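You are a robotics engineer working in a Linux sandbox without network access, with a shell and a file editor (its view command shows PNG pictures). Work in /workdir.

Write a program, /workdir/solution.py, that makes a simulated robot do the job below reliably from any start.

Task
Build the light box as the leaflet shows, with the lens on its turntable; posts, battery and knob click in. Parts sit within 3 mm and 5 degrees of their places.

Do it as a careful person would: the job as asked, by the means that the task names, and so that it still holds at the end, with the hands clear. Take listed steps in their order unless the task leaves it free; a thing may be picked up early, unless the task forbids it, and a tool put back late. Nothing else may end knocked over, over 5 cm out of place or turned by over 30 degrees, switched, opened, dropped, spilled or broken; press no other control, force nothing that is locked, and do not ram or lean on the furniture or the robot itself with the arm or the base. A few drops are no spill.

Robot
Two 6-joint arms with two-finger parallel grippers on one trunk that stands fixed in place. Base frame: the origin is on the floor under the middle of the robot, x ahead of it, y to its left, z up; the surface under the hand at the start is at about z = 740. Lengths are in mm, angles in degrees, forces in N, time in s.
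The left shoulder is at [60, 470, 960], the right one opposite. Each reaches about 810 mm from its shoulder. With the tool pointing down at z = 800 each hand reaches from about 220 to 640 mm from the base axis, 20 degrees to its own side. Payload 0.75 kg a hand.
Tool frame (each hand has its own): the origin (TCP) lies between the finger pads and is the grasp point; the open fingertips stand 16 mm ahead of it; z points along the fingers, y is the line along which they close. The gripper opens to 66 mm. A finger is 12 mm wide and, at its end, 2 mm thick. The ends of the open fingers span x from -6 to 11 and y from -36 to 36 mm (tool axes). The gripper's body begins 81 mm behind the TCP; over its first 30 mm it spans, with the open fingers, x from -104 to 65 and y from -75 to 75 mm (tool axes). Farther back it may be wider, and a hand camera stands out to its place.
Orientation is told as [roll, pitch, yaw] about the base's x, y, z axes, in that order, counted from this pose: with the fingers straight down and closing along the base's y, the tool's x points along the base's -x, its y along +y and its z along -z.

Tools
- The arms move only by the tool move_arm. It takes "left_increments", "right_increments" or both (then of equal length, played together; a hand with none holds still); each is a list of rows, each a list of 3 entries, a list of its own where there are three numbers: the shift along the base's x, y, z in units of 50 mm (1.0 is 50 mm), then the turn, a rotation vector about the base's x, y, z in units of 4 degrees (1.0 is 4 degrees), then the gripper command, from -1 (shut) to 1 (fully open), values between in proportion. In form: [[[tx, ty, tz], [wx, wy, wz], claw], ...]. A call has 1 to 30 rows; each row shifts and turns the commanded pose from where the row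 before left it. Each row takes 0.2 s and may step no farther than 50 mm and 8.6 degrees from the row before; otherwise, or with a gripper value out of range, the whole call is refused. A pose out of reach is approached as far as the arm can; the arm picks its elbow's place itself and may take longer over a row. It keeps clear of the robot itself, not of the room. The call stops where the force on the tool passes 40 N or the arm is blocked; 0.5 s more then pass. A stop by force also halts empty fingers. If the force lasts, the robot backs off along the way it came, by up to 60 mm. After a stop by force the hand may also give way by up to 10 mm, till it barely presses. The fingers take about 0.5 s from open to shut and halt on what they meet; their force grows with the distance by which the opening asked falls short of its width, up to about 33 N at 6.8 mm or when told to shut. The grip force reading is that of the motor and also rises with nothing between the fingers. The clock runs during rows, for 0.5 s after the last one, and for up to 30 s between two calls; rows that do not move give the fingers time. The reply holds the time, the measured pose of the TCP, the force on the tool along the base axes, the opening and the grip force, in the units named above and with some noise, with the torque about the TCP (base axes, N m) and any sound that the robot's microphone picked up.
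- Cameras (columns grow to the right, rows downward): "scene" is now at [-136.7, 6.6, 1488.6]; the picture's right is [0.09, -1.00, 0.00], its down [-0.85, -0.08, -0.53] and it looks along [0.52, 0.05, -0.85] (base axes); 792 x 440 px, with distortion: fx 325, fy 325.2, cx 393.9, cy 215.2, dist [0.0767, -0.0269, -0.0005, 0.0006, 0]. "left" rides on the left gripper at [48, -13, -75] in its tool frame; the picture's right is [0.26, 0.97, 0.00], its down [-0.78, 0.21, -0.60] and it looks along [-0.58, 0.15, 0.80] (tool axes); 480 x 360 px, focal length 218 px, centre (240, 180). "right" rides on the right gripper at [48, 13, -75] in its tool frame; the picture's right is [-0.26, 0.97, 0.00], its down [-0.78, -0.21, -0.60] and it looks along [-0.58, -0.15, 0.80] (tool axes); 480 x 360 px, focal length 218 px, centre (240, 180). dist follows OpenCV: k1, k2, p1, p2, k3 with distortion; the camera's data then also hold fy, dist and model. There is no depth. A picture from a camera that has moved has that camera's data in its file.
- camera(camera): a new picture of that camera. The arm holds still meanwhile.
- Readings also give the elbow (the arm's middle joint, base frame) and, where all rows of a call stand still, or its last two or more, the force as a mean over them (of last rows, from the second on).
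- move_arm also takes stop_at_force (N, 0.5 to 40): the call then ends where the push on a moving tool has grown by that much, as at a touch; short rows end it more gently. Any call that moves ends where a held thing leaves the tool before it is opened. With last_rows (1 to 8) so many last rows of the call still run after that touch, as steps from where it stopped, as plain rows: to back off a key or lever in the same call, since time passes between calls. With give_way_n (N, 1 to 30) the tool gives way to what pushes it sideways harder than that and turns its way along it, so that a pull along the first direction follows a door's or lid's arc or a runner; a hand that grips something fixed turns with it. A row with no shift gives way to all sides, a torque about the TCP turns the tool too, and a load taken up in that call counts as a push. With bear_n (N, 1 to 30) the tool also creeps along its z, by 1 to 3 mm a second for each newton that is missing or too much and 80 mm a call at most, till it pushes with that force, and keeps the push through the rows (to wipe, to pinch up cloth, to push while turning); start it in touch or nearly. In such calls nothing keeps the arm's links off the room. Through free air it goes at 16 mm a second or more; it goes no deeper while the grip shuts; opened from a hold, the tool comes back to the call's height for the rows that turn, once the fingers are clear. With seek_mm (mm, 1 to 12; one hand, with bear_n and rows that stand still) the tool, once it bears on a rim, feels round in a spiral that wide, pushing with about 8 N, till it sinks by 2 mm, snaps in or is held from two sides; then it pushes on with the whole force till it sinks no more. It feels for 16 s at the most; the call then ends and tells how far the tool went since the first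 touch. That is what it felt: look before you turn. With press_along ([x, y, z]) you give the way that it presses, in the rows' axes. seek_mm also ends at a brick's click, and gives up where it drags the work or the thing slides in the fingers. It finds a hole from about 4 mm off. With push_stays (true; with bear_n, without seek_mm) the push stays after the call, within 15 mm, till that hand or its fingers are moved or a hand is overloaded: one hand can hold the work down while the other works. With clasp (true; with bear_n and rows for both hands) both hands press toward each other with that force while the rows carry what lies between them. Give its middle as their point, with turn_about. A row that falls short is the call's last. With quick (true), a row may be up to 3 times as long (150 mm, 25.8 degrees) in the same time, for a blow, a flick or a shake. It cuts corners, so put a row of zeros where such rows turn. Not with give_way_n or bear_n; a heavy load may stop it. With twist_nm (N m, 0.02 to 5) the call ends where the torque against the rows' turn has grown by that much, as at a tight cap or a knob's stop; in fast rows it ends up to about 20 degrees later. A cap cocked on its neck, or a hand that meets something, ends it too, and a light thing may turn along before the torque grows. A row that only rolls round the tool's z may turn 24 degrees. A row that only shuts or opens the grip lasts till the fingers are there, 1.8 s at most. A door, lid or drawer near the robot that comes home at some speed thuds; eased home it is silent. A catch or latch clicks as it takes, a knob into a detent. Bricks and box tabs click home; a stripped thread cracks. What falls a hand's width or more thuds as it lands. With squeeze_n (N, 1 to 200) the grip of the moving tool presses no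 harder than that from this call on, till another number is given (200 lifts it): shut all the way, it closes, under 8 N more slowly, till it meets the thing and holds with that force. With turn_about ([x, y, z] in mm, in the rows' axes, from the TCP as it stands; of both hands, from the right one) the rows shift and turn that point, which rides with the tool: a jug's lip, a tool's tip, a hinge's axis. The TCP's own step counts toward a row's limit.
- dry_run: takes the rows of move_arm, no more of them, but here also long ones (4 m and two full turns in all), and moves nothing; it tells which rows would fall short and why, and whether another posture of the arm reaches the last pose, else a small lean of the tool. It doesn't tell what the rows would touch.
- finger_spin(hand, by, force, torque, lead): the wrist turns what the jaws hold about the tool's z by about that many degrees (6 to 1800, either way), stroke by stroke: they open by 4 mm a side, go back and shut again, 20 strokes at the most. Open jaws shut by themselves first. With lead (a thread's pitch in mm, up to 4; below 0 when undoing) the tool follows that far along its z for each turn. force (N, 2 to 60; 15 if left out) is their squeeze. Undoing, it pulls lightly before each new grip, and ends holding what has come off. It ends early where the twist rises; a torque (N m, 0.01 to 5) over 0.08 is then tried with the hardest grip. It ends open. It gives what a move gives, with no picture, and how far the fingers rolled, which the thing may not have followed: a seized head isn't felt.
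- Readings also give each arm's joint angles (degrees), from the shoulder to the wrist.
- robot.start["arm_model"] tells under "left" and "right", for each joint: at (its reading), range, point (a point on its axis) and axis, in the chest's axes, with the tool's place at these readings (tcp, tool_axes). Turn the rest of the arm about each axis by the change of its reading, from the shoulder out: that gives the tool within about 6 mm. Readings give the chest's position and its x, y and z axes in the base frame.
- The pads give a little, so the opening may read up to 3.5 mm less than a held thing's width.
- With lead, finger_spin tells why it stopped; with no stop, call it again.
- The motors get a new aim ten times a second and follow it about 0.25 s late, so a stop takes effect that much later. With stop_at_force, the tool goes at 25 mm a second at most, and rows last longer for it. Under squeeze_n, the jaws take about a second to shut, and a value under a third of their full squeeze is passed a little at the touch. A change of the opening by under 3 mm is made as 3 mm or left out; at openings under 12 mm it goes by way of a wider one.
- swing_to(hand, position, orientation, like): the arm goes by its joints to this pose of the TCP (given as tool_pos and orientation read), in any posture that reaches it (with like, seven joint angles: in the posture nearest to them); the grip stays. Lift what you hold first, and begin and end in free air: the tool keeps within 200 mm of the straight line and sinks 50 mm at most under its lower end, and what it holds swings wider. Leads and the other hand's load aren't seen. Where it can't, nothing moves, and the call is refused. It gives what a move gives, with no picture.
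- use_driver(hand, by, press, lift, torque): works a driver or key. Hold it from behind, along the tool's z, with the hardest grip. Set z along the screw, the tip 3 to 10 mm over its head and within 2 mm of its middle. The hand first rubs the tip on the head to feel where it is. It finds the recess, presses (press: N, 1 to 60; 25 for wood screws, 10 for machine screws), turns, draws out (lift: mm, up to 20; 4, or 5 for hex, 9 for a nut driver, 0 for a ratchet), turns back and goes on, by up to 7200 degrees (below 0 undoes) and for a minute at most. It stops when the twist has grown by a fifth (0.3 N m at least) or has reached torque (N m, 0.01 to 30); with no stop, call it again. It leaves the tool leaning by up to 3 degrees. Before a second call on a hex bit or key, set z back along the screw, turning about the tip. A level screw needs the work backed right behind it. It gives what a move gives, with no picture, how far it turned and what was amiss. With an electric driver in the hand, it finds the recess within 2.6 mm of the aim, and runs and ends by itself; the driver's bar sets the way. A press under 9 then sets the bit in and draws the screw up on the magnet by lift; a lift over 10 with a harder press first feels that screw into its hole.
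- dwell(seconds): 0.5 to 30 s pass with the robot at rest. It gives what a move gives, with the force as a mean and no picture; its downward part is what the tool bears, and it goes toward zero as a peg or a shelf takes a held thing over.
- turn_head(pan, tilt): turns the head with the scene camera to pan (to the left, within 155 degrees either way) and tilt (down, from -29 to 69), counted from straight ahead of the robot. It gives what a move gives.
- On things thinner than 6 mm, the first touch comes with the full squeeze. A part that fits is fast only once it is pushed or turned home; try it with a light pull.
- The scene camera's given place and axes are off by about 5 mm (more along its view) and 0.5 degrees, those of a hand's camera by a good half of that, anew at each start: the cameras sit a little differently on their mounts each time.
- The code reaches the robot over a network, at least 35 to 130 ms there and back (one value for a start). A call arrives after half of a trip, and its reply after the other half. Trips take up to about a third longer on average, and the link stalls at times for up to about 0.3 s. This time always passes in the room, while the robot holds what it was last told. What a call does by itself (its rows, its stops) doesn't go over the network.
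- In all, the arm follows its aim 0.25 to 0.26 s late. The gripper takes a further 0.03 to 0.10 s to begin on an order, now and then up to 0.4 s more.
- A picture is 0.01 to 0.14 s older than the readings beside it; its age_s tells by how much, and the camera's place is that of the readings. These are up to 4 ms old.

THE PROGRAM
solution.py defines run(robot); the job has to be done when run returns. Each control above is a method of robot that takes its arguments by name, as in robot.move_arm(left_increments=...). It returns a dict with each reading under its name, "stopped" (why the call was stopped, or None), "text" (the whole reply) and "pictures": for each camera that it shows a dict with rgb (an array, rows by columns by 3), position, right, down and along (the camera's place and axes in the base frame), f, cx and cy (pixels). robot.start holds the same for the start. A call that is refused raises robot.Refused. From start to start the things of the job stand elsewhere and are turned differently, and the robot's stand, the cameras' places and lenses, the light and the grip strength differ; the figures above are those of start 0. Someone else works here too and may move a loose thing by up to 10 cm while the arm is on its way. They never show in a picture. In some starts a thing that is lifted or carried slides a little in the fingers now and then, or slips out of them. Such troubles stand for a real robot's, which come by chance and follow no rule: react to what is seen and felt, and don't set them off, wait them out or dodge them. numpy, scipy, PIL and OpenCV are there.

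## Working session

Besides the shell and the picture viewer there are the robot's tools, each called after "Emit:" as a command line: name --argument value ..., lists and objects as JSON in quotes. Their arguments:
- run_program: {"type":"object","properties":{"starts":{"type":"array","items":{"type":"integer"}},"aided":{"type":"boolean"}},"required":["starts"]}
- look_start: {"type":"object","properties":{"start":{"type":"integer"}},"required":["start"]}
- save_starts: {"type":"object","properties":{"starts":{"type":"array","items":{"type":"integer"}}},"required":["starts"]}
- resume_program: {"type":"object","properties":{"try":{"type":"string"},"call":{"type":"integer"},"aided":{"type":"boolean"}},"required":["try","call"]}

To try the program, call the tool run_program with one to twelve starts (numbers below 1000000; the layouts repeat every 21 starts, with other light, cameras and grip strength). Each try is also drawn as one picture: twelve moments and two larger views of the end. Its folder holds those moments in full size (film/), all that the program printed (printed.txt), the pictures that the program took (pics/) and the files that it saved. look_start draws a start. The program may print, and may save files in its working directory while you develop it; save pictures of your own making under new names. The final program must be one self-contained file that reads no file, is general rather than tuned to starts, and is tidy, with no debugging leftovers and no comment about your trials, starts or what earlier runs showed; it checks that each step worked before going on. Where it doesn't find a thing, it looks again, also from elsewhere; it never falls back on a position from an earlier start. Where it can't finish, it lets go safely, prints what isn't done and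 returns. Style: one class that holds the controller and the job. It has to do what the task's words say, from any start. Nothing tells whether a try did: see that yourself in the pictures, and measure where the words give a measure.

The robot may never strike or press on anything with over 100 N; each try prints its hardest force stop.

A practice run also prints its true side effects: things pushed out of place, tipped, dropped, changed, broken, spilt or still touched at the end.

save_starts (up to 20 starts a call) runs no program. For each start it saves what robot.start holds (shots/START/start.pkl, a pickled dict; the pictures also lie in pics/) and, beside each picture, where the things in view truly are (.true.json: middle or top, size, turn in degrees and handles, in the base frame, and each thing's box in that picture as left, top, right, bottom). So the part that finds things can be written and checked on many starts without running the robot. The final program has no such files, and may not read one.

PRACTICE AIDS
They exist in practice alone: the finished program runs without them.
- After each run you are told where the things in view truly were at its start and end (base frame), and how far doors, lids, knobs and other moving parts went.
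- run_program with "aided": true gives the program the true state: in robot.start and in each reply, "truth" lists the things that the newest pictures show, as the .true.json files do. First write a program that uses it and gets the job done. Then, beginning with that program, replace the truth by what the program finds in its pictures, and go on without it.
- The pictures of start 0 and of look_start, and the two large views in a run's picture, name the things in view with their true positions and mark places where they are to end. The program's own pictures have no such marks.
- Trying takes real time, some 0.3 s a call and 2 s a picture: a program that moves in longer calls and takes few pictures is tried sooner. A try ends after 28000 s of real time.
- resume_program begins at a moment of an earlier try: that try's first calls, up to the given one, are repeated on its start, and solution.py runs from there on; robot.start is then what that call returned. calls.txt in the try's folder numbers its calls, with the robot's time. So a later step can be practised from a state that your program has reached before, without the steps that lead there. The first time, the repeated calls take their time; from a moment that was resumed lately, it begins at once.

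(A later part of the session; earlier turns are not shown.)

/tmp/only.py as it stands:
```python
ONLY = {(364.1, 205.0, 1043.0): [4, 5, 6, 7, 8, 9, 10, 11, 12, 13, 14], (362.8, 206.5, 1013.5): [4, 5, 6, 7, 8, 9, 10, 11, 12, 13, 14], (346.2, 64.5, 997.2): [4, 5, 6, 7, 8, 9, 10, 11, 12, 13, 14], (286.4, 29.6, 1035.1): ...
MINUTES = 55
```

```bash
cd /workdir; cat src/5_*.py
```

```text
    # ------------------------------------------------------------ planning

    def room(self, *but, more=()):
        bodies = [body for body in self.parts + [self.deck, self.board] if not any(body is other for other in but)]
        placed = [(self.world(body), body.solids) for body in bodies]
        return arrange(placed + [(self.board.T @ LEAFLET[0], LEAFLET[1]), (frame(), SURROUNDINGS), *more])

    def solve(self, arm, T):
        return joints_for(arm.side, T @ inv(arm.flange.T @ arm.tool.T))

    def tool_at(self, arm, q):
        return links(arm.side, q)[-1] @ arm.flange.T @ arm.tool.T

    def hand_at(self, arm, T, gap):
        return put(T, arm.hand[:, :3] + (np.asarray(gap)[..., None] / 2 * arm.hand[:, 4])[..., None] * Y)

    def balls(self, arm, q, gap):
        """Centres and radii of the balls that fill hand and arm."""
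        _, shoulder, elbow, _, wrist, flange = links(arm.side, q)
        shoulder, elbow, wrist = (T[..., None, :3, 3] for T in (shoulder, elbow, wrist))
        fore = wrist + (elbow - wrist) * np.linspace(0.15, 1, 6)[:, None]
        upper = elbow + (shoulder - elbow) * np.array([[0.2], [0.4]])
        hand = self.hand_at(arm, flange @ arm.flange.T @ arm.tool.T, gap)
        return np.concatenate([hand, fore, upper], -2), np.r_[arm.hand[:, 3], [42] * 5, [52] * 3]

    def clearance(self, arm, q, gap, room, load=None, others=None):
        """The least gap between an arm, with a load, and the room or other balls."""
        centres, radii = self.balls(arm, q, gap)
        if load is not None:
            carried = put(self.tool_at(arm, q) @ load.T, load.kind.balls[:, :3])
            centres, radii = np.concatenate([centres, carried], -2), np.r_[radii, load.kind.balls[:, 3]]
        gaps = (distance(centres, room) - radii).min(-1)
        return gaps if others is None else np.minimum(gaps, apart(centres, radii, others[:, :3], others[:, 3]) - 10)

    def route(self, arm, goal, margin):
        """Joint postures that lead to a goal clear of everything, or None."""
        room, others = self.room(arm.load), self.blockers(arm)
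        ends = np.array([self.posture(arm), goal])
        spare = self.clearance(arm, ends, arm.gap, room, arm.load, others) - 1.5

        def excess(q):
            needed = np.minimum(margin, (spare + 0.1 * norm((q[:, None] - ends) * LEVERS)).min(1))
            return self.clearance(arm, q, arm.gap, room, arm.load, others) - needed

        def linked(a, b):
            between = np.linspace(a, b, 3 + int(norm((b - a) * LEVERS) / 12))
            return (excess(between[2::5]) >= 0).all() and (excess(between) >= 0).all()

        if spare[1] < -4:
            return None
        if linked(*ends):
            return ends
        vias = self.detours(arm, ends)
        vias = np.vstack([ends, vias[excess(vias) > 0][:260]])
        lengths = norm((vias[:, None] - vias) * LEVERS)
        tight = 25 / (np.clip(excess(vias), 0, 80) + 8)
        weights, tested = lengths * (1 + lengths / 500) * (1 + tight + tight[:, None]) + 30, set()
        for _ in range(200):
            onward = dijkstra(weights, indices=1, return_predecessors=True)[1]
            if onward[0] < 0:
                return None
            path = [0]
            while path[-1] != 1:
                path.append(onward[path[-1]])
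            blocked = [(a, b) for a, b in zip(path, path[1:]) if (a, b) not in tested and not linked(vias[a], vias[b])]
            tested.update(zip(path, path[1:]))
            for a, b in blocked:
                weights[a, b] = weights[b, a] = 0
            if not blocked:
                kept = [0]
                while kept[-1] < len(path) - 1:
                    kept.append(next(k for k in range(len(path) - 1, kept[-1], -1)
                                     if k == kept[-1] + 1 or linked(vias[path[kept[-1]]], vias[path[k]])))
                return vias[path][kept]
        return None

    def detours(self, arm, ends):
        """Postures worth passing between two others: drawn back and up from either, or raised from the way between."""
        count = 200
        scale = self.random.uniform(0.05, 1, (count, 1))**1.5
        up, back = 260 * scale.T * self.random.uniform(0, 1, (2, count))**2
        tools = shift(z=up) @ self.tool_at(arm, ends)[np.arange(count) % 2] @ shift(z=-back)
        drawn = self.solve(arm, tools @ twist(self.random.normal(size=(count, 6)) * scale * [25, 25, 25, 12, 12, 12]))
        between = ends[0] + np.clip(self.random.uniform(-0.2, 1.2, (count, 1)), 0, 1) * (ends[1] - ends[0])
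        raised = between + 1.3 * scale * (self.random.normal(size=(count, 6)) * [12, 14, 14, 16, 16, 12] + [0, -20, 0, 0, 0, 0])
        vias = self.random.permutation(np.vstack([drawn, raised]))
        return vias[np.isfinite(strain(vias))]

    def reach_cost(self, arm, tools, rise, leeway=0):
        """Strain of gripping or letting go at tool frames, with the way in along the fingers and the way up."""
        q = self.solve(arm, np.stack([tools, tools @ shift(z=-STAND_OFF), shift(z=rise) @ tools]))
        return np.where(np.abs(q - q[0]).max((0, -1)) < 50, strain(q, leeway).max(0), np.inf)

    def crowding(self, arm, tools, widths, rise, room, leeway=0):
        """Cost of how near the same moves come to other things."""
        stops = [(tools @ shift(z=-back), opening(widths)) for back in (0, 12, 28, STAND_OFF)]
        stops += [(shift(z=up) @ tools, widths) for up in (rise / 2, rise)]
        gaps, alive = np.full(len(tools), 30.0), np.arange(len(tools))
        for T, gap in stops:
            gaps[alive] = np.minimum(gaps[alive], leeway + self.clearance(arm, self.solve(arm, T[alive]), gap[alive], room))
            alive = np.flatnonzero(gaps > 0)
        return np.where(gaps > 0, 5 / (np.abs(gaps) + 1.5), np.inf)

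    def access(self, arm, sort, T, grips, widths, rise, room, leeway=0):
        """For each grip on a part at T, the least cost among the part's like turns and the tool frame for it."""
        tools = each(T @ sort.turns, grips).reshape(len(sort.turns), len(grips), 4, 4)
        costs = self.reach_cost(arm, tools, rise, leeway)
        costs += norm(self.solve(arm, tools)[..., 3::2]) / 150
        open_ = np.isfinite(costs)
        costs[open_] += self.crowding(arm, tools[open_], np.broadcast_to(widths, costs.shape)[open_], rise, room, leeway)
        return costs.min(0), tools[costs.argmin(0), np.arange(len(grips))]

    def final_grips(self, part, place):
        """For each arm, the cost of building the part in with each grip."""
        sort, room = part.kind, self.room(part)
        goal = self.deck.T @ place
        return [sort.costs + self.access(arm, sort, goal, sort.grips, sort.widths, sort.entry + HOVER, room)[0]
                for arm in self.arms]

    def plan_set_down(self, arm, part, grip, width, finals):
        """Where to put a part down so that a hand can take it with a final grip, or else with any."""
        sort, room = part.kind, self.room(part)
        spots = put(inv(self.board.T) @ self.deck.T, grid([-72, -36, 0, 36, 72], [-72, -36, 0, 36, 72], [0]))[:, :2]
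        spots = np.vstack([spots, grid([-115, -70], [-220, -270, -320])])
        lying = each(spin(Z, np.arange(0, 360, 15)), np.array([
            shift(z=-put(rest, skin(sort.solids))[:, 2].min()) @ shift(*-put(rest, [sort.middle])[0, :2]) @ rest
            for rest in sort.rests]))
        poses = self.board.T @ each(frame(np.c_[spots, self.ground(spots)]), lying)
        above = distance(put(shift(z=40) @ poses, sort.balls[:, :3]), room)
        beside = distance(put(shift(z=14) @ poses, sort.balls[:, :3]), room)
        costs = self.reach_cost(arm, poses @ grip, 30)
        open_ = np.flatnonzero(np.isfinite(costs) & ((np.minimum(above, beside) - sort.balls[:, 3]).min(1) > 9))
        costs = costs[open_] + self.crowding(arm, poses[open_] @ grip, np.full(len(open_), width), 30, room)
        keep = np.argsort(costs + self.random.uniform(0, 1, len(costs)))[:min(3600 // len(sort.turns), np.isfinite(costs).sum())]
        poses, costs = poses[open_][keep], costs[keep]
        plans = [Record(cost=cost + 25, pose=pose, taker=None) for cost, pose in zip(costs[:1], poses)]
        from_above = (sort.rests[0] @ sort.grips)[:, 2, 2] < -0.25
        for taker, final in zip(self.arms, np.where(from_above, finals, np.inf)):
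            good = np.argsort(final)[:min(24, np.isfinite(final).sum())]
            grips = each(sort.turns[::1 + len(sort.turns) // 13], sort.grips[good])
            if len(grips) and len(poses):
                which = np.resize(good, len(grips))
                tools = each(poses, grips)
                totals = (costs[:, None] + final[which]).ravel() + self.reach_cost(taker, tools, sort.rise)
                widths = np.resize(sort.widths[which], len(tools))
                best, cost = cheapest(totals, lambda k: self.crowding(taker, tools[k], widths[k], sort.rise, room))
                if best is not None:
                    plans.append(Record(cost=cost, pose=poses[best // len(grips)], taker=None))
        return best_of(plans)

    def plan_hand_over(self, arm, part, grip, width, finals):
        """How to hold a part out so that the other hand can take it with a final grip."""
        sort, taker, room = part.kind, self.other(arm), self.room(part)
        final = finals[taker is self.arms[1]]
        good = np.argsort(final)[:min(60, np.isfinite(final).sum())]
        grips = each(sort.turns[::1 + len(sort.turns) // 13], sort.grips[good])
        which, radii = np.resize(good, len(grips)), arm.hand[:, 3]
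        gaps = np.full(len(grips), 30.0)
        for leaving, coming in ((0, 0), (25, 0), (0, 25)):
            giving = self.hand_at(arm, grip @ shift(z=-leaving), opening(width))
            taking = self.hand_at(taker, grips @ shift(z=-coming), opening(sort.widths[which]))
            gaps = np.minimum(gaps, apart(taking, radii, giving, radii))
        grips, which, gaps = grips[gaps > 4], which[gaps > 4], gaps[gaps > 4]
        if not len(grips):
            return None
        turns = pointing(*grid(np.arange(-120, 121, 20), np.arange(0, 106, 15), [-90, -45, 0, 45, 90, 180]).T)
        poses = turns @ inv(frame(axes=grip[:3, :3])) @ frame(-sort.middle)
        poses = each(frame(grid([330, 410], [-140, -70, 0, 70, 140], [1030, 1080])), poses)
        costs = self.reach_cost(arm, poses @ grip, 0) + 1.5 * (1 - poses[:, 2, 2]) + (poses[:, 2, 3] - 900) / 150
        keep = np.argsort(costs + self.random.uniform(0, 1.5, len(costs)))[:min(400, np.isfinite(costs).sum())]
        poses, tools = poses[keep], each(poses[keep], grips)
        totals = (costs[keep, None] + final[which] + 15 / gaps).ravel() + self.reach_cost(taker, tools, 0)
        load = Record(T=inv(grip), kind=sort)

        def crowded(k):
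            giving, taking = self.solve(arm, poses[k // len(grips)] @ grip), self.solve(taker, tools[k] @ shift(z=-20))
            gap = np.minimum(self.clearance(arm, giving, WIDEST, room, load), self.clearance(taker, taking, WIDEST, room))
            (a, a_radii), (b, b_radii) = self.balls(arm, giving, width), self.balls(taker, taking, width)
            return np.where((gap > 25) & (apart(a[:, -12:], a_radii[-12:], b, b_radii) > 20)
                            & (apart(a, a_radii, b[:, -12:], b_radii[-12:]) > 20), 0, np.inf)

        best, cost = cheapest(totals, crowded)
        if best is None:
            return None
        return Record(cost=cost, pose=poses[best // len(grips)], taker=taker, grip=grips[best % len(grips)],
                      width=sort.widths[which[best % len(grips)]])

    def plan_change(self, arm, part, grip, width, finals):
        """The best way from a grip to a final one."""
        plans = [self.plan_set_down(arm, part, grip, width, finals)] if part.kind.set_down else []
        if not any(plan and plan.cost < 25 for plan in plans):
            plans.append(self.plan_hand_over(arm, part, grip, width, finals))
        return best_of(plans)

    def plan_pick(self, part, finals, direct_only=False):
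        """The arm and grip with which to take up a resting part."""
        sort, room, T = part.kind, self.room(part), self.world(part)
        costs, tools = (np.concatenate(column) for column in zip(*[
            self.access(arm, sort, T, sort.grips, sort.widths, sort.rise, room) for arm in self.arms]))

        def pick(k, cost, direct=False):
            return Record(cost=cost, part=part, arm=self.arms[k // len(sort.grips)], grip=inv(T) @ tools[k],
                          width=sort.widths[k % len(sort.grips)], direct=direct)

        direct = costs + np.concatenate(finals)
        plans = [pick(direct.argmin(), direct.min(), True)] if np.isfinite(direct.min()) else []
        if direct.min() > 9 and not direct_only:
            costs = costs + np.tile(sort.costs, 2)
            for k in np.argsort(costs + self.random.uniform(0, 2, len(costs)))[:min(30, np.isfinite(costs).sum())]:
                plan = pick(k, costs[k] + 3)
                change = self.plan_change(plan.arm, part, plan.grip, plan.width, finals)
                if change:
                    plan.cost += change.cost
                    plans.append(plan)
                if sum(plan.cost < 25 for plan in plans) > 3 or len(plans) > 7:
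                    break
        return best_of(plans)

    def plan_fetch(self, parts, finals):
        plan = best_of(self.plan_pick(part, finals, direct_only=True) for part in parts)
        return plan if plan and plan.cost < 9 else best_of([plan] + [self.plan_pick(part, finals) for part in parts[:2]])

    def footing(self, part):
        """The level frame on the board under a lying part, y along its width, and the part's sizes from there."""
        x, y, _ = put(part.T, [part.kind.middle])[0]
        foot = shift(x, y, BOARD_TOP) @ spin(Z, 90 + np.arctan2(part.T[1, 0], part.T[0, 0]) / RAD)
        return foot, np.abs(put(inv(foot) @ part.T, skin(part.solids[:1]))).max(0)

    def room_at_rest(self, part):
        """What will stand round a part once the hands have put back their loads."""
        loads = [arm.load for arm in self.arms if arm.load]
        return self.room(part, *loads, more=[(self.board.T @ load.origin, load.solids) for load in loads])

    def remoteness(self, part, foot):
        """A function that tells how far, round the things on the board, and turned, footings of a part lie from one."""
        corner, cell = np.array([-100, -420]), 5
        cells = grid(np.arange(70), np.arange(170)).reshape(70, 170, 2) * cell + corner
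        taken = distance(put(self.board.T, np.dstack([cells, np.full((70, 170), BOARD_TOP + 10)])), self.room(part)) < 0
        gaps = cell * (cv2.distanceTransform(np.uint8(~taken), cv2.DIST_L2, 5) - 0.5)
        toll = np.interp(gaps - self.footing(part)[1][:2].min(), [-30, 0, 25], [80, 12, 0])
        ways = 10 * np.maximum(norm(cells - foot[:2, 3]), cell) - 9 * cell
        steps = cell * norm(grid(np.arange(-2, 3), np.arange(-2, 3))).reshape(5, 5)
        for _ in range(80):
            ways = np.minimum(ways, grey_erosion(ways, structure=-steps) + toll)

        def remoteness(feet):
            turn = np.arccos(np.clip(np.abs(feet[..., :3, 0] @ foot[:3, 0]), 0, 1)) / RAD
            way = sample(ways.T.astype(np.float32) - 1e4, (feet[..., :2, 3] - corner) / cell) + 1e4
            return np.hypot(way, turn * (part.solids[0, 6] == 0))

        return remoteness

    def plan_harbour(self, part, least):
        """The nearest footing, at least so far off, on and round which a hand can take a part."""
        (foot, size), rise, room = self.footing(part), part.kind.rise, self.room_at_rest(part)
        choices = grid(np.arange(20, 171, 15), np.arange(-300, 361, 15), np.arange(-90, 90, 15))
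        feet = shift(*choices[:, :2].T, BOARD_TOP) @ spin(Z, choices[:, 2])
        feet = feet[distance(put(self.board.T @ feet, contour(size, part.solids[0, 6], 15)), room).min(1) > 12]
        tools = self.board.T @ each(feet, shift(z=0.65 * size[2]) @ pointing(0, [22.5, 37.5, 45, 52.5]) @ frame(-PAD))
        remoteness = self.remoteness(part, foot)(feet)
        remoteness[remoteness < least] = np.inf
        near, plans = frame(grid([-5, 5], [-5, 5], [0])), []

        def surcharge(k):
            around = each(near, tools[k])
            costs = self.reach_cost(arm, around, rise) + self.crowding(arm, around, np.full(len(around), 2 * size[1]), rise, room)
            return costs.reshape(len(near), -1).max(0)

        for arm in self.arms:
            costs = np.repeat(remoteness, 4) / 25 + np.where(self.reach_cost(arm, tools, rise, -1) < 9, 0, np.inf)
            best, cost = cheapest(costs, surcharge, 64, 80)
            plans += [] if best is None else [Record(cost=cost, foot=feet[best // 4])]
        return best_of(plans)

    def strokes(self, part):
        """Straight strokes of a stick at a lying part: for each step the stick's frame, the part's footing,
        and a penalty for what the part has brushed against so far."""
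        (foot, size), is_round = self.footing(part), part.solids[0, 6]
        half, rounding, asides = ((0, 0), size[0] + 6, [0]) if is_round else (size[:2], 11.5, np.arange(-36, 37, 6))
        azimuth, aside = grid(np.arange(0, 360, 7.5), asides).T
        lines = spin(Z, azimuth) @ shift(y=aside)
        ahead = put(lines, grid(np.arange(-90, 1), [0], [0]))[..., :2]
        backs = 91 - (norm(np.maximum(np.abs(ahead) - half, 0)) < rounding + 9).argmax(1)
        rods = (lines @ shift(-backs))[backs < 91, None] @ shift(np.arange(0, 100, 3))
        feet = foot @ pushed(half, rounding, rods[..., 0, 3] + 1j * rods[..., 1, 3])
        gaps = distance(put(self.board.T @ feet, contour(size, is_round, 6)), self.room_at_rest(part)).min(-1)
        gaps = np.minimum(gaps, (BOARD_SOLIDS[0, 3:5] - np.abs(feet[..., :2, 3] - BOARD_SOLIDS[0, :2])).min(-1) - 14)
        brushes = np.maximum(np.minimum(gaps[:, :1], 5) - np.minimum.accumulate(gaps, 1), 0)
        return self.board.T @ foot @ rods @ shift(z=STICK_HEIGHT), feet, brushes**(3 if is_round else 2) / 3

    def plan_stick(self, arm, starts, ends, costs, room):
        """The one of some strokes that an arm can best make with a post."""
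        stick = arm.load or Record(T=inv(POST.grips[STICK_GRIPS][0]), kind=POST)
        poses = np.array([shift(z=STICK_LIFT) @ starts, starts, (starts + ends) / 2, ends, shift(z=STICK_LIFT) @ ends])
        q = self.solve(arm, poses @ inv(stick.T))

        def crowded(k):
            gap = self.clearance(arm, q[:, k], 20, room, stick).min(0)
            return np.where(gap > 1, 5 / np.abs(gap), np.inf)

        best, cost = cheapest(costs + strain(q).max(0), crowded, 96, 60)
        return None if best is None else Record(cost=cost, which=best)

    def plan_push(self, arm, part):
        """The stroke that brings a lying part nearest to where a hand can take it. A round part is pushed
        with a flat side of the post."""
        (sticks, feet, brushes), foot = self.strokes(part), self.footing(part)[0]
        turns = POST.turns if part.solids[0, 6] else spin(Z, np.arange(0, 360, 22.5))
        for least in (14, 50, 100):
            harbour = self.plan_harbour(part, least)
            if harbour is None:
                break
            remoteness = self.remoteness(part, harbour.foot)
            gains = remoteness(foot) - remoteness(feet) - brushes
            best = (gains - 0.25 * np.arange(gains.shape[1])).argmax(1)
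            lines, stops = np.tile(np.arange(len(best)), 2), np.r_[best, (best + 3) // 2]
            starts, ends = each(sticks[lines, 0], turns), each(sticks[lines, stops + 1], turns)
            costs = np.repeat(np.where(gains > 5, -gains / 5, np.inf)[lines, stops], len(turns))
            if plan := self.plan_stick(arm, starts, ends, costs, self.room(part, arm.load)):
                plan.start, plan.end = inv(self.world(part)) @ [starts[plan.which], ends[plan.which]]
                plan.outcome = inv(part.T) @ feet[lines, stops][plan.which // len(turns)] @ inv(foot) @ part.T
                return plan
        return None

    def plan_rake(self, arm, part):
        """How to get a post into a hand as a stick, if that hand can push a part nearer with it."""
        finals = [np.where(STICK_GRIPS & (other is arm), 0, np.inf) for other in self.arms]
        stroke = self.plan_push(arm, part)
        fetch = stroke and self.plan_fetch(self.loose(POST), finals)
        return fetch and Record(cost=stroke.cost + 2 * fetch.cost, arm=arm, fetch=fetch, finals=finals)

    def plan_stroke(self, tools, costs, width, way, room):
        """The arm and the one of some tool frames with which to start along a way."""
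        plans = []
        for arm in self.arms:
            totals = costs + self.reach_cost(arm, tools, 20) + self.reach_cost(arm, frame(way) @ tools, 20)
            totals += norm(self.solve(arm, tools)[..., 3::2]) / 150
            best, cost = cheapest(totals, lambda k: self.crowding(arm, tools[k], np.full(len(k), width), 20, room))
            plans += [] if best is None else [Record(cost=cost, arm=arm, tool=tools[best])]
        return best_of(plans)

    def plan_touch(self, point, gap, way, wish):
        """How to bring the fingertips to a point and on along a way, the fingers pointing about as wished."""
        choices = grid(np.arange(-90, 91, 15), np.arange(0, 46, 7.5), [-90, -45, 0, 45, 90])
        tools = frame(point) @ pointing(*choices.T) @ frame(-TIP)
        plan = self.plan_stroke(tools, 10 * norm(tools[:, :3, 2] - wish)**2, gap, way, self.room())
        if plan is None:
            raise RuntimeError("no hand can push there")
        return plan

    def viewpoint(self, arm, points, others=None, unlike=(), nearest=130, margin=20):
        """A posture from which an arm's camera sees points well, if possible from another side than before."""
        middle = points.mean(0)
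        ray = camera_mount(arm.side)[:3, :3] @ unit([0, -0.2, 1])
        aimed = frame(axes=Rotation.align_vectors([Z], [ray])[0].as_matrix())
        choices = grid(np.array([1, 1.3, 1.7, 2.3, 3.1]) * nearest, np.arange(-150, 151, 15), [15, 30, 45, 60, 72],
                       [-90, -60, -30, 0, 30, 60, 90, 180])
        looks = pointing(*choices[:, 1:].T)
        tools = frame(middle) @ looks @ shift(z=-choices[:, 0]) @ aimed @ frame(-arm.camera.T[:3, 3])
        q = self.solve(arm, tools)
        costs = 0.3 * strain(q) + 3 * np.log(choices[:, 0]) + ((choices[:, 2] - 45) / 35)**2
        costs += norm((q - self.posture(arm)) * LEVERS) / 900
        for direction in unlike[-3:]:
            costs += 3 * np.maximum(looks[:, :3, 2] @ direction, 0)**8
        room, others = self.room(), self.blockers(arm) if others is None else others
        view = Record(arm=Record(gap=WIDEST), camera=arm.camera, dist=None, focal=218, centre=(240, 180),
                      free=np.pad(np.ones((330, 450), np.float32), 15))
        self.mask_fingers(view)

        def unseen(k):
            clear = self.clearance(arm, q[k], WIDEST, room, None, others) > margin
            eyes, shares = tools[k[clear]] @ arm.camera.T, np.zeros(len(k))
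            shown = sample(view.free, project(view, put(inv(eyes), points))) > 0.99
            shares[clear] = (shown & ~hidden(eyes[:, None, :3, 3], points, room, others)).mean(1)
            return np.where(shares > 0, -4 * np.log(shares + 0.01), np.inf)

        best, cost = cheapest(costs, unseen, 128, 40)
        return None if best is None else Record(arm=arm, q=q[best], cost=cost, along=unit(middle - put(tools[best], [arm.camera.T[:3, 3]])[0]))
```

```bash
cd /workdir; cat src/3_*.py; cat tab.py; cat /tmp/far.py; cat /tmp/k.py
```

```text
# ---------------------------------------------------------------- pictures

HUES = {"orange": (0.72, 0.45), "gold": (0.33, 0.9), "green": (-0.5, 0.3), "red": (0.8, 0.1)}


def project(view, points):
    """Pixels of points in the camera's frame."""
    depth = np.maximum(points[..., 2], 1.0)
    x, y = points[..., 0] / depth, points[..., 1] / depth
    if view.dist is not None:
        k1, k2, p1, p2, k3 = view.dist
        r = np.minimum(x * x + y * y, 2.5)
        gain = 1 + r * (k1 + r * (k2 + r * k3))
        x, y = x * gain + 2 * p1 * x * y + p2 * (r + 2 * x * x), y * gain + p1 * (r + 2 * y * y) + 2 * p2 * x * y
    return np.stack([x, y], -1) * view.focal + view.centre


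def sample(image, pixels):
    """The image at pixels of any shape; zero outside it."""
    flat = pixels.reshape(-1, 2).astype(np.float32)
    padded = np.vstack([flat, np.zeros((-len(flat) % 1024 + 1024, 2), np.float32)]).reshape(-1, 1024, 2)
    values = cv2.remap(image, padded, None, cv2.INTER_LINEAR)
    return values.reshape((-1,) + image.shape[2:])[:len(flat)].reshape(pixels.shape[:-1] + image.shape[2:])


def blank_out(mask, pixels):
    hull = cv2.convexHull(np.clip(pixels, -4000, 4000).round().astype(np.int32))
    cv2.fillConvexPoly(mask, hull, 0)


def facing(eye, edges):
    """Which edge rows show toward an eye, and which of them are outline."""
    toward = unit(eye - edges[:, :3])
    a, b = dot(toward, edges[:, 6:9]), dot(toward, edges[:, 9:12])
    outline = (a > 0) != (b > 0)
    return np.where(np.abs(edges[:, 12]) == CURVED, outline, np.maximum(a, b) > 0.05), outline


def marks(view, T, edges, tint):
    """Pixels of edge rows, the direction across them, and the step in colour expected that way."""
    outline = facing(inv(T)[:3, 3], edges)[1]
    signed = np.abs(edges[:, 12]) == 1
    inward = np.where(signed[:, None], -edges[:, 9:12], -edges[:, 6:9] - edges[:, 9:12])
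    pixels, ahead, inner = (project(view, put(T, edges[:, :3] + 0.2 * d)) for d in (0, edges[:, 3:6], inward))
    across = unit(ahead - pixels)[:, ::-1] * [-1, 1]
    across *= np.where(dot(across, inner - pixels) < 0, -1, 1)[:, None]
    by_mark = signed | (edges[:, 12] == SHADED)
    return pixels, across, np.where(by_mark[:, None], np.sign(edges[:, 12:]) * unit([1, 1, 1]), outline[:, None] * tint)


def contrast(difference, expected):
    return np.where(expected.any(-1), dot(difference, expected), norm(difference)) / np.sqrt(3)


def pixel_steps(view, T, points, across):
    """How far each pixel goes across its edge for a step of the body."""
    pixels = project(view, put(T, points))
    slope = np.stack([dot(project(view, put(T, points + 0.1 * d)) - pixels, across) / 0.1 for d in (X, Y, Z)], 1)
    return np.hstack([slope, np.cross(points, slope) * RAD])


def nearest_steps(view, pixels, across, expected, reach):
    """Offset and strength of the likeliest step in colour within reach of each pixel."""
    offsets = np.arange(-reach - 1, reach + 1.01, 0.5)
    along = across[:, ::-1] * [1, -1]
    where = pixels[:, None] + offsets[:, None] * across[:, None]
    profile = sum(sample(view.image, where + k * along[:, None]) for k in (-1, 0, 1)) / 3
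    strength = contrast(profile[:, 2:] - profile[:, :-2], expected[:, None])
    before, here, after = strength[:, :-2], strength[:, 1:-1], strength[:, 2:]
    peaks = (here >= before) & (here > after) & (here > 2)
    merit = np.where(peaks, np.sqrt(np.abs(here)) * np.exp(-0.5 * (offsets[2:-2] / (0.8 * reach))**2), 0)
    best = np.arange(len(pixels)), merit.argmax(1)
    a, b, c = before[best], here[best], after[best]
    found = merit[best] > 0
    return np.where(found, offsets[best[1] + 2] + 0.25 * (a - c) / np.minimum(a - 2 * b + c, -1e-6), 0), b * found


def search_edges(view, T, edges, tint, cov, random):
    """The step of the body, among those that cov allows, that lays its edges best on the picture."""
    edges = edges[::1 + len(edges) // 90]
    pixels, across, expected = marks(view, T, edges, tint)
    root = np.linalg.cholesky(cov)
    spread = np.sqrt(np.mean(norm(pixel_steps(view, T, edges[:, :3], across) @ root)**2))
    best, scale = np.zeros((1, 6)), 1.3
    while spread * scale > 1.2:
        blur = np.clip(spread * scale / 5, 1, 4)
        image = cv2.GaussianBlur(view.image, (0, 0), blur)
        count = 2500 if spread * scale > 4 else 700
        tries = np.vstack([best, best[random.integers(len(best), size=count)] + scale * random.normal(size=(count, 6))])
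        pixels = project(view, put(T @ twist(tries @ root.T), edges[:, :3]))
        step = contrast(sample(image, pixels + blur * across) - sample(image, pixels - blur * across), expected)
        merit = (step / (np.abs(step) + 15) * sample(view.free, pixels)).mean(1) - 0.003 * dot(tries, tries)
        best, scale = tries[np.argsort(-merit)[:12]], scale / 2.5
    return best[0] @ root.T


def fit_edges(view, T, edges, tint, cov, step):
    """Refines a step of the body. Gives it with its covariance and the share of edge rows that were met."""
    prior = np.linalg.inv(cov)
    for reach in (4, 3, 2, 2):
        now = T @ twist(step)
        pixels, across, expected = marks(view, now, edges, tint)
        offset, strength = nearest_steps(view, pixels, across, expected, reach)
        strength *= sample(view.free, pixels) > 0.99
        J, change = pixel_steps(view, now, edges[:, :3], across), np.zeros(6)
        for width in np.array([0.6, 0.4, 0.25, 0.25]) * reach:
            weight = np.minimum(strength / 10, 1) / (1 + ((offset - J @ change) / width)**2)**2 / 0.7**2
            information = prior + J.T @ (J * weight[:, None])
            change = np.linalg.solve(information, J.T @ (weight * offset) - prior @ step)
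        step = untwist(twist(step) @ twist(change))
    return step, np.linalg.inv(information), np.mean((strength > 3) & (np.abs(offset - J @ change) < 0.8))


def likeness(view, colour):
    """From 0 to 1, how much each pixel has the colour of a part."""
    brightness = view.image.mean(2)
    bright = view.image[(brightness > np.median(brightness)) & (view.image.max(2) < 250)]
    logs = np.log((view.image + 12) / (np.median(bright, 0) + 12))
    chroma = logs[..., :2] - logs[..., 1:]

    def hue(name):
        aim = np.array(HUES[name])
        return np.clip(3 * chroma @ aim / dot(aim, aim) - 0.6, 0, 1) * np.clip((unit(chroma) @ unit(aim) - 0.85) / 0.1, 0, 1)

    dark = np.clip(-logs.max(2) / 0.7, 0, 1)
    if colour == "red ring":
        red = hue("red")
        return (np.maximum(dark, red) * cv2.dilate(red, np.ones((view.span, view.span)))).astype(np.float32)
    return (dark if colour == "dark" else hue(colour)).astype(np.float32)


import json,pickle,sys
for s in map(int,sys.argv[1:]):
    th={}
    for c in ['scene','left','right']:
        try: d=json.load(open(f'shots/{s}/pics/000_{c}.true.json'))
        except Exception: continue
        for t in d['things']:
            th[(t['name'],tuple(t['centre']))]=t
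    pan=[t for t in th.values() if t['name']=='backdrop panel'][0]
    dx,dy=pan['centre'][0]-60,pan['centre'][1]-200
    o='%d deck %d,%d y%d |'%(s,dx,dy,pan['yaw'])
    for k in sorted(th):
        t=th[k]; n=t['name']
        x,y=t['centre'][0]-dx,t['centre'][1]-dy
        if n=='light box deck' and x==0 and abs(y+22.5)<1: continue
        if n=='grooved post' and x==-105 and t['yaw']==-90: continue
        if 'panel' in n and x==60 and t['yaw']==0: continue
        o+=' %s(%d,%d,y%d%s)'%(n.split()[-1][:4],x,y,t['yaw'],',T%d'%t['tilt'] if t['tilt'] not in (0,90) else '')
    print(o)
import json,glob,numpy as np
hid={4:(77,350),10:(175,272),19:(177,286)}
for n in range(21):
    T={}
    for f in glob.glob(f'/workdir/shots/{n}/pics/*.true.json'):
        d=json.load(open(f)); d=d if isinstance(d,list) else d.get('things',d)
        for x in d: T[x['name']]=x
    dk=np.array(T['light box deck']['centre'][:2])+[0,22.5]
    s='L%-2d deck %d,%4d '%(n,dk[0],dk[1])
    for name in('dimmer knob','lamp battery'):
        c=np.array(T[name]['centre'][:2]) if name in T else dk+hid[n]
        s+='| %s rel(%4d,%4d) DL %d DR %d '%(name[-4:],*(c-dk),np.hypot(c[0]-60,c[1]-470),np.hypot(c[0]-60,c[1]+470))
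    s+='top%4d'%T['lamp battery']['yaw']
    print(s)
import sys; sys.path.insert(0,'/workdir/dev')
from sim import *
def setup(n,draw,things):
    r=Fake(n); r.pics=0; b=Sim(r); r.b=b; b.n=n; b.hid=[]; b.find_deck(); b.deck.T=shift(-draw)@b.board.T
    for a in b.arms: a.read=a.aim=a.order=PARKED.copy()
    for k,p in STEPS[:2]: x=b.new_part(k,p,FIXED); x.parent=b.deck; x.place=p
    return b,[b.new_part(k,T,FIXED) for k,T in things]
if __name__=='__main__':
  for n,draw,xy in ((6,38,(184,35)),(16,70,(120,50)),(16,70,(147,107)),(16,70,(90,30))):
    b,(p,)=setup(n,draw,[(KNOB,shift(*xy,-20))])
    f=b.final_grips(p,STEPS[2][1]); room=b.room(p)
    way=KNOB.grips[:,:3,2]; sl=slant(way)*np.sign(-KNOB.grips[:,2,0])
    print(n,xy,'finals',[{int(s):round(c,1) for s,c in zip(sl,ff) if np.isfinite(c)} for ff in f])
    for a in b.arms:
        c,t=b.access(a,KNOB,b.world(p),KNOB.grips,KNOB.widths,25,room); print(a.name,{int(s):round(x,1) for s,x in zip(sl,c) if np.isfinite(x)})
        for k in np.flatnonzero(np.isfinite(c))[:3]:
            g=inv(b.world(p))@t[k]; x=b.plan_set_down(a,p,g,22,f); print('  set',x and round(x.cost,1))
```

```bash
cd /workdir; cat dev/devlog.py dev/only.py dev/all.sh; wc -l dev/*.py | tail -40
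```

```text
# ======== DEV ========
import sys, pickle, io, time, os, base64, zlib, traceback
KINDS = dict(TURNTABLE=TURNTABLE, LENS=LENS, KNOB=KNOB, BATTERY=BATTERY, POST=POST, BACKDROP=BACKDROP, DIFFUSER=DIFFUSER, RAIL=RAIL, BAR=BAR)
SHARED = dict(KINDS, DE=DECK_EDGES, DS=DECK_SOLIDS, BS=BOARD_SOLIDS)
for _k, _v in KINDS.items(): SHARED[_k + 'e'] = _v.edges; SHARED[_k + 's'] = _v.solids
for _i, (_s, _p) in enumerate(STEPS): SHARED['place%d' % _i] = _p
def dump_state(b):
    ids = {id(v): k for k, v in SHARED.items()}
    f = io.BytesIO(); p = pickle.Pickler(f); p.persistent_id = lambda o: ids.get(id(o))
    p.dump({k: v for k, v in vars(b).items() if k != 'robot'}); return zlib.compress(f.getvalue(), 1)
def load_state(b, data):
    u = pickle.Unpickler(io.BytesIO(zlib.decompress(data))); u.persistent_load = SHARED.get; vars(b).update(u.load())
def fm(v, n=1): return '[' + ' '.join('%.*f' % (n, x) for x in np.ravel(v)) + ']'
TRUE_NAMES = {'turntable': 'turntable', 'lens': 'red ringed lens', 'knob': 'dimmer knob', 'battery': 'lamp battery', 'post': 'grooved post', 'backdrop': 'backdrop panel', 'diffuser': 'diffuser panel', 'rail': 'top rail', 'light bar': 'light bar'}
class Spy:
    def __init__(s, r, n=0): s.r, s.n, s.start, s.t, s.truth, s.Refused = r, n, r.start, 0, None, r.Refused
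    def __getattr__(s, name):
        def call(**k):
            out = getattr(s.r, name)(**k); s.n += 1; s.t = out.get('t', s.t); s.last = out
            if name == 'camera': s.truth = out.get('truth')
            else: s.reply = out
            if out.get('stopped') or out.get('heard'): log('!!', str(out.get('stopped') or '')[:110], out.get('heard') or '')
            if time.time() - T0 > 60 * MINUTES or s.n > 1100: log('GUARD'); raise SystemExit
            return out
        return call
T0 = time.time(); MINUTES = 105; OUT = None; SPY = None; DEPTH = [0]
def log(*a):
    if OUT: print('%4d %5.0f' % (SPY.n, SPY.t), ' ' * DEPTH[0], *a, file=OUT, flush=True)
    else: print(*a)
def overlay(view):
    im = cv2.resize((255 * (np.clip(view.image, 0, 255) / 255)**0.7).astype(np.uint8)[..., ::-1], None, fx=2, fy=2, interpolation=cv2.INTER_CUBIC)
    im = np.ascontiguousarray(im)
    edge = cv2.morphologyEx(cv2.resize(view.free, None, fx=2, fy=2, interpolation=cv2.INTER_NEAREST), cv2.MORPH_GRADIENT, np.ones((2, 2))) > 0
    im[edge] = (255, 120, 0)
    for pix, col in getattr(view, 'dots', []):
        for p in pix: cv2.circle(im, tuple(np.round((p + .5) * 2 - .5).astype(int).tolist()), 1, col, -1)
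    return im[::-1, ::-1] if view.arm else im
class Dev(LightBoxBuilder):
    def take_picture(s, arm=None):
        view = super().take_picture(arm); view.n = s.robot.n; view.dots = []
        if OUT: open('st/%03d.pkl' % view.n, 'wb').write(dump_state(s))
        return view
    def match(s, view, body, T, cov):
        m = super().match(view, body, T, cov); m.T, m.prior = T, cov; MATCHES.append(m); return m
    def fit(s, view, body, *a):
        MATCHES.clear(); met = super().fit(view, body, *a); m = next((m for m in MATCHES if m.met == met), MATCHES[0])
        if m.met:
            e = s.edges_in_view(view, body, m.T @ twist(m.step)); chi = m.step @ np.linalg.solve(m.prior, m.step)
            view.dots.append((project(view, put(m.T @ twist(m.step), e[:, :3])), (0, 255, 0) if met else (0, 0, 255)))
            if OUT: cv2.imwrite('ov/%03d.jpg' % view.n, overlay(view))
            t = ''
            if s.robot.truth and body.name in TRUE_NAMES:
                c = put(s.world(body), [body.kind.middle])[0]; T = [x for x in s.robot.truth if x['name'] == TRUE_NAMES[body.name]]
                D = [x for x in s.robot.truth if x['name'] == 'light box deck']
                if D: s.bias = put(inv(s.deck.T), [[0, 0, 0]])[0] * 0; s.true_deck = frame(D[0]['centre']) @ spin(Z, D[0]["yaw"] + 90) @ shift(0, 22.5, 4)
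                if T and hasattr(s, 'true_deck'):
                    c = put(s.true_deck @ inv(s.deck.T), [c])[0] - [0, 0, 6.75 * (body.kind is TURNTABLE)]
                    x = min(T, key=lambda x: norm(x['centre'] - c)); t = 'err' + fm(c - x['centre']) + ' t%s' % x.get('tilt')
            log('fit', view.camera.name, body.name, 'n%d met%.2f%s%s chi%.0f' % (len(e), m.met, '' if met else ' REJECT', ' BOLD(%.2f)' % MATCHES[0].met if m is not MATCHES[0] else '', chi), fm(m.step), 'sd' + fm(np.sqrt(np.diag(m.cov)), 2), t)
        elif body is not s.deck: log('fit', view.camera.name, body.name, 'UNSEEN')
        return met
    def send(s, arm, orders):
        before = arm.order, arm.read; out = super().send(arm, orders)
        if OUT: pickle.dump((s.robot.n, s.robot.t, arm.side, before, np.array(orders), arm.read, s.robot.reply[arm.name + '_contact_force'], arm.load and arm.load.name, sys._getframe(1).f_code.co_name, sys._getframe(2).f_code.co_name), open('moves.pkl', 'ab'))
        return out
    def creep(s, arm, T, heading, points, trust):
        super().creep(arm, T, heading, points, trust)
        log('creep', arm.name, 'err', fm(put(s.world(arm.tool), points) - put(T, points)), 'F', fm(s.robot.reply[arm.name + '_contact_force'], 0), s.where(arm))
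    def shove(s, arm, way, force, free=0):
        T = s.world(arm.tool); super().shove(arm, way, force, free)
        log('shove', fm(way), 'gone', fm((s.world(arm.tool) - T)[:3, 3]), 'F', fm(s.robot.reply[arm.name + '_contact_force'], 0), 'deck', fm(untwist(inv(s.board.T) @ s.deck.T)))
    def push(s, arm, part, plan):
        def pose(): f = s.footing(part)[0]; return fm([f[0, 3], f[1, 3], (np.arctan2(f[1, 0], f[0, 0]) / RAD + 90) % 180 - 90], 0)
        a, b = (put(part.T @ T, [[0, 0, 0]])[0, :2] for T in (plan.start, plan.end)); log('> push', arm.name, part.name, 'at', pose(), 'stick', fm(a, 0), fm(b, 0))
        super().push(arm, part, plan); log('  expected', pose())
    def detect(s, view, sort, spots):
        T, m = super().detect(view, sort, spots)
        log('detect', sort.name, '%.2f' % m, '' if T is None else fm(put(T, [sort.middle])) + ' yaw%.0f' % (np.arctan2(T[1, 0], T[0, 0]) / RAD)); return T, m
    def slide(s, arm, T, trust=1.0):
        e = super().slide(arm, T, trust); r = s.robot.reply
        log('slide', arm.name, fm(T[:3, 3]), 'short', fm(e), 'F', fm(r[arm.name + '_contact_force'], 0), 'gap', arm.gap, s.where(arm)); return e
    def where(s, arm):
        if not arm.load: return ''
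        return 'feet' + fm(put(inv(s.deck.T) @ s.world(arm.load), arm.load.kind.feet))
    def way_to(s, arm, goal, margins):
        p = super().way_to(arm, goal, margins); log('way', arm.name, 'PARK' if goal is PARKED else fm(goal, 0), None if p is None else len(p)); return p
    def set_gap(s, arm, gap):
        n = s.robot.n; super().set_gap(arm, gap)
        if s.robot.n > n: log('gap', arm.name, gap, '->', arm.gap)
    def bear_down(s, arm, T, force):
        out = super().bear_down(arm, T, force); r = s.robot.reply
        log('bear', force, s.where(arm), 'F', fm(r[arm.name + '_contact_force'], 0), 'gap', arm.gap)
        return out
    def uncertainty(s, part):
        u = super().uncertainty(part)
        if getattr(s, 'told', None) != u: log('uncertainty %.2f' % u)
        s.told = u; return u
    def turn_battery(s, view, part):
        T = part.T; super().turn_battery(view, part); log('battery turn', fm(untwist(inv(T) @ part.T)[3:], 0), 'top yaw %.0f' % (np.arctan2(part.T[1, 2], part.T[0, 2]) / RAD), [x['yaw'] for x in s.robot.truth or [] if 'batt' in x['name']])
    def measure(s, part):
        super().measure(part); place = min((p for k, p in STEPS if k is part.kind), key=lambda p: norm((p - part.T)[:3, 3]))
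        log('MEASURED', part.name, fm(s.miss(part, place)[0]), 'sure', part.sure, 'clicked', s.clicked)
    def persist(s, action, *a, **k):
        ok = super().persist(action, *a, **k)
        if not ok: log('## GAVE UP', getattr(action, '__name__', ''))
        if not ok and action == s.step and any(a[0] is x for x in (KNOB, BATTERY, LENS, BACKDROP, DIFFUSER, BAR)) and GO_ON:
            s.persist(s.empty_hands, tries=2); s.skipped = getattr(s, 'skipped', []) + [a[1]]; return not any(arm.load for arm in s.arms)
        return ok
    def survey(s):
        if RESUME: return
        super().survey()
        for a in s.arms: log('calib', a.name, fm(a.offset), fm(untwist(a.flange.T)), fm(untwist(inv(camera_mount(a.side)) @ a.camera.T), 2))
        log('deck', fm(untwist(s.deck.T)))
    def step(s, sort, place):
        if any(p is place for p in getattr(s, 'skipped', [])): return
        k = [p is place for _, p in STEPS].index(True)
        if k >= STOP_AT: raise SystemExit
        if k not in ONLY.get(tuple(s.robot.start['left_tool_pos']), [k]): return
        log('=====', k, sort.name, 'deck', fm(untwist(s.deck.T)))
        if OUT: open('st/step%02d_%03d.pkl' % (k, s.robot.n), 'wb').write(dump_state(s))
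        return super().step(sort, place)
def traced(name):
    f = getattr(Dev, name)
    def g(s, *a, **k):
        d = []
        for x in a:
            if isinstance(x, Record):
                d.append(getattr(x, 'name', ''))
                if hasattr(x, 'cost'): d.append('cost%.1f' % x.cost)
                if hasattr(x, 'grip'): d.append('pad' + fm(put(x.grip, [PAD]), 0) + ' way' + fm(x.grip[:3, 2], 2))
            elif name.endswith('board'): d.append(fm(x))
        log('>', name, *d); DEPTH[0] += 1
        try: return f(s, *a, **k)
        except RuntimeError as e:
            if not hasattr(e, 'told'): e.told = 1; log('## TROUBLE', e)
            raise
        finally: DEPTH[0] -= 1
    setattr(Dev, name, g)
for _n in 'calibrate take_stock search examine pick hand_over set_down rake put_back draw_deck return_deck press_top insert review recover empty_hands'.split():
    if hasattr(Dev, _n): traced(_n)
MATCHES = []; GO_ON = True; RESUME = None; STOP_AT = 99; ONLY = {}
def run(robot):
    global OUT, SPY
    os.makedirs('st', exist_ok=True); os.makedirs('ov', exist_ok=True)
    OUT = open('out.txt', 'w'); globals()['print'] = lambda *a, file=None, **k: __import__('builtins').print(*a, file=file or OUT, flush=True); SPY = Spy(robot); b = Dev(SPY)
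    if RESUME: SPY.n = RESUME[0]; load_state(b, base64.b64decode(RESUME[1]))
    try: b.build()
    except SystemExit: pass
    except Exception: log('EXC', traceback.format_exc())
    log('END'); open('st/end_%03d.pkl' % SPY.n, 'wb').write(dump_state(b))
# only.py start=steps ... -> /tmp/only.py
import sys,pickle
d={tuple(pickle.load(open(f'/workdir/shots/{a.split("=")[0]}/start.pkl','rb'))['left_tool_pos']):[int(c,16) for c in a.split('=')[1]] for a in sys.argv[1:]}
open('/tmp/only.py','w').write('ONLY = %r\n'%d)
#!/bin/bash
# all.sh [layouts]: mock on two cores
export OMP_NUM_THREADS=1 OPENBLAS_NUM_THREADS=1; L=(${@:-$(seq 0 20)}); h=$(( (${#L[@]}+1)/2 ))
python3 sim.py ${L[@]:0:h} > /tmp/a.txt 2>&1 & python3 sim.py ${L[@]:h} > /tmp/b.txt 2>&1; wait
cat /tmp/a.txt /tmp/b.txt | sed -E 's/## TROUBLE//g; s/The light box is built/OK/; s/## GAVE UP step/XX/g' | cut -c1-${W:-260}
   19 dev/det.py
  152 dev/devlog.py
   14 dev/dump.py
   14 dev/dv.py
   19 dev/e1.py
   29 dev/e2.py
   48 dev/e3.py
   27 dev/e4.py
    9 dev/ed.py
   92 dev/eng.py
   16 dev/find.py
    8 dev/lay.py
    8 dev/m1.py
    8 dev/m2.py
   60 dev/m3.py
    8 dev/m4.py
    3 dev/m5.py
   26 dev/mock.py
   39 dev/model.py
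   15 dev/mv.py
    4 dev/only.py
   24 dev/ortho.py
    8 dev/ovs.py
   17 dev/plan1.py
   16 dev/plan2.py
   16 dev/plan3.py
   19 dev/plan4.py
   11 dev/r1.py
   10 dev/r2.py
   68 dev/sim.py
   10 dev/t1.py
   16 dev/t2.py
    5 dev/t3.py
   10 dev/t4.py
   22 dev/t5.py
   10 dev/t6.py
   22 dev/x1.py
   20 dev/x2.py
   36 dev/x3.py
 1404 total
```

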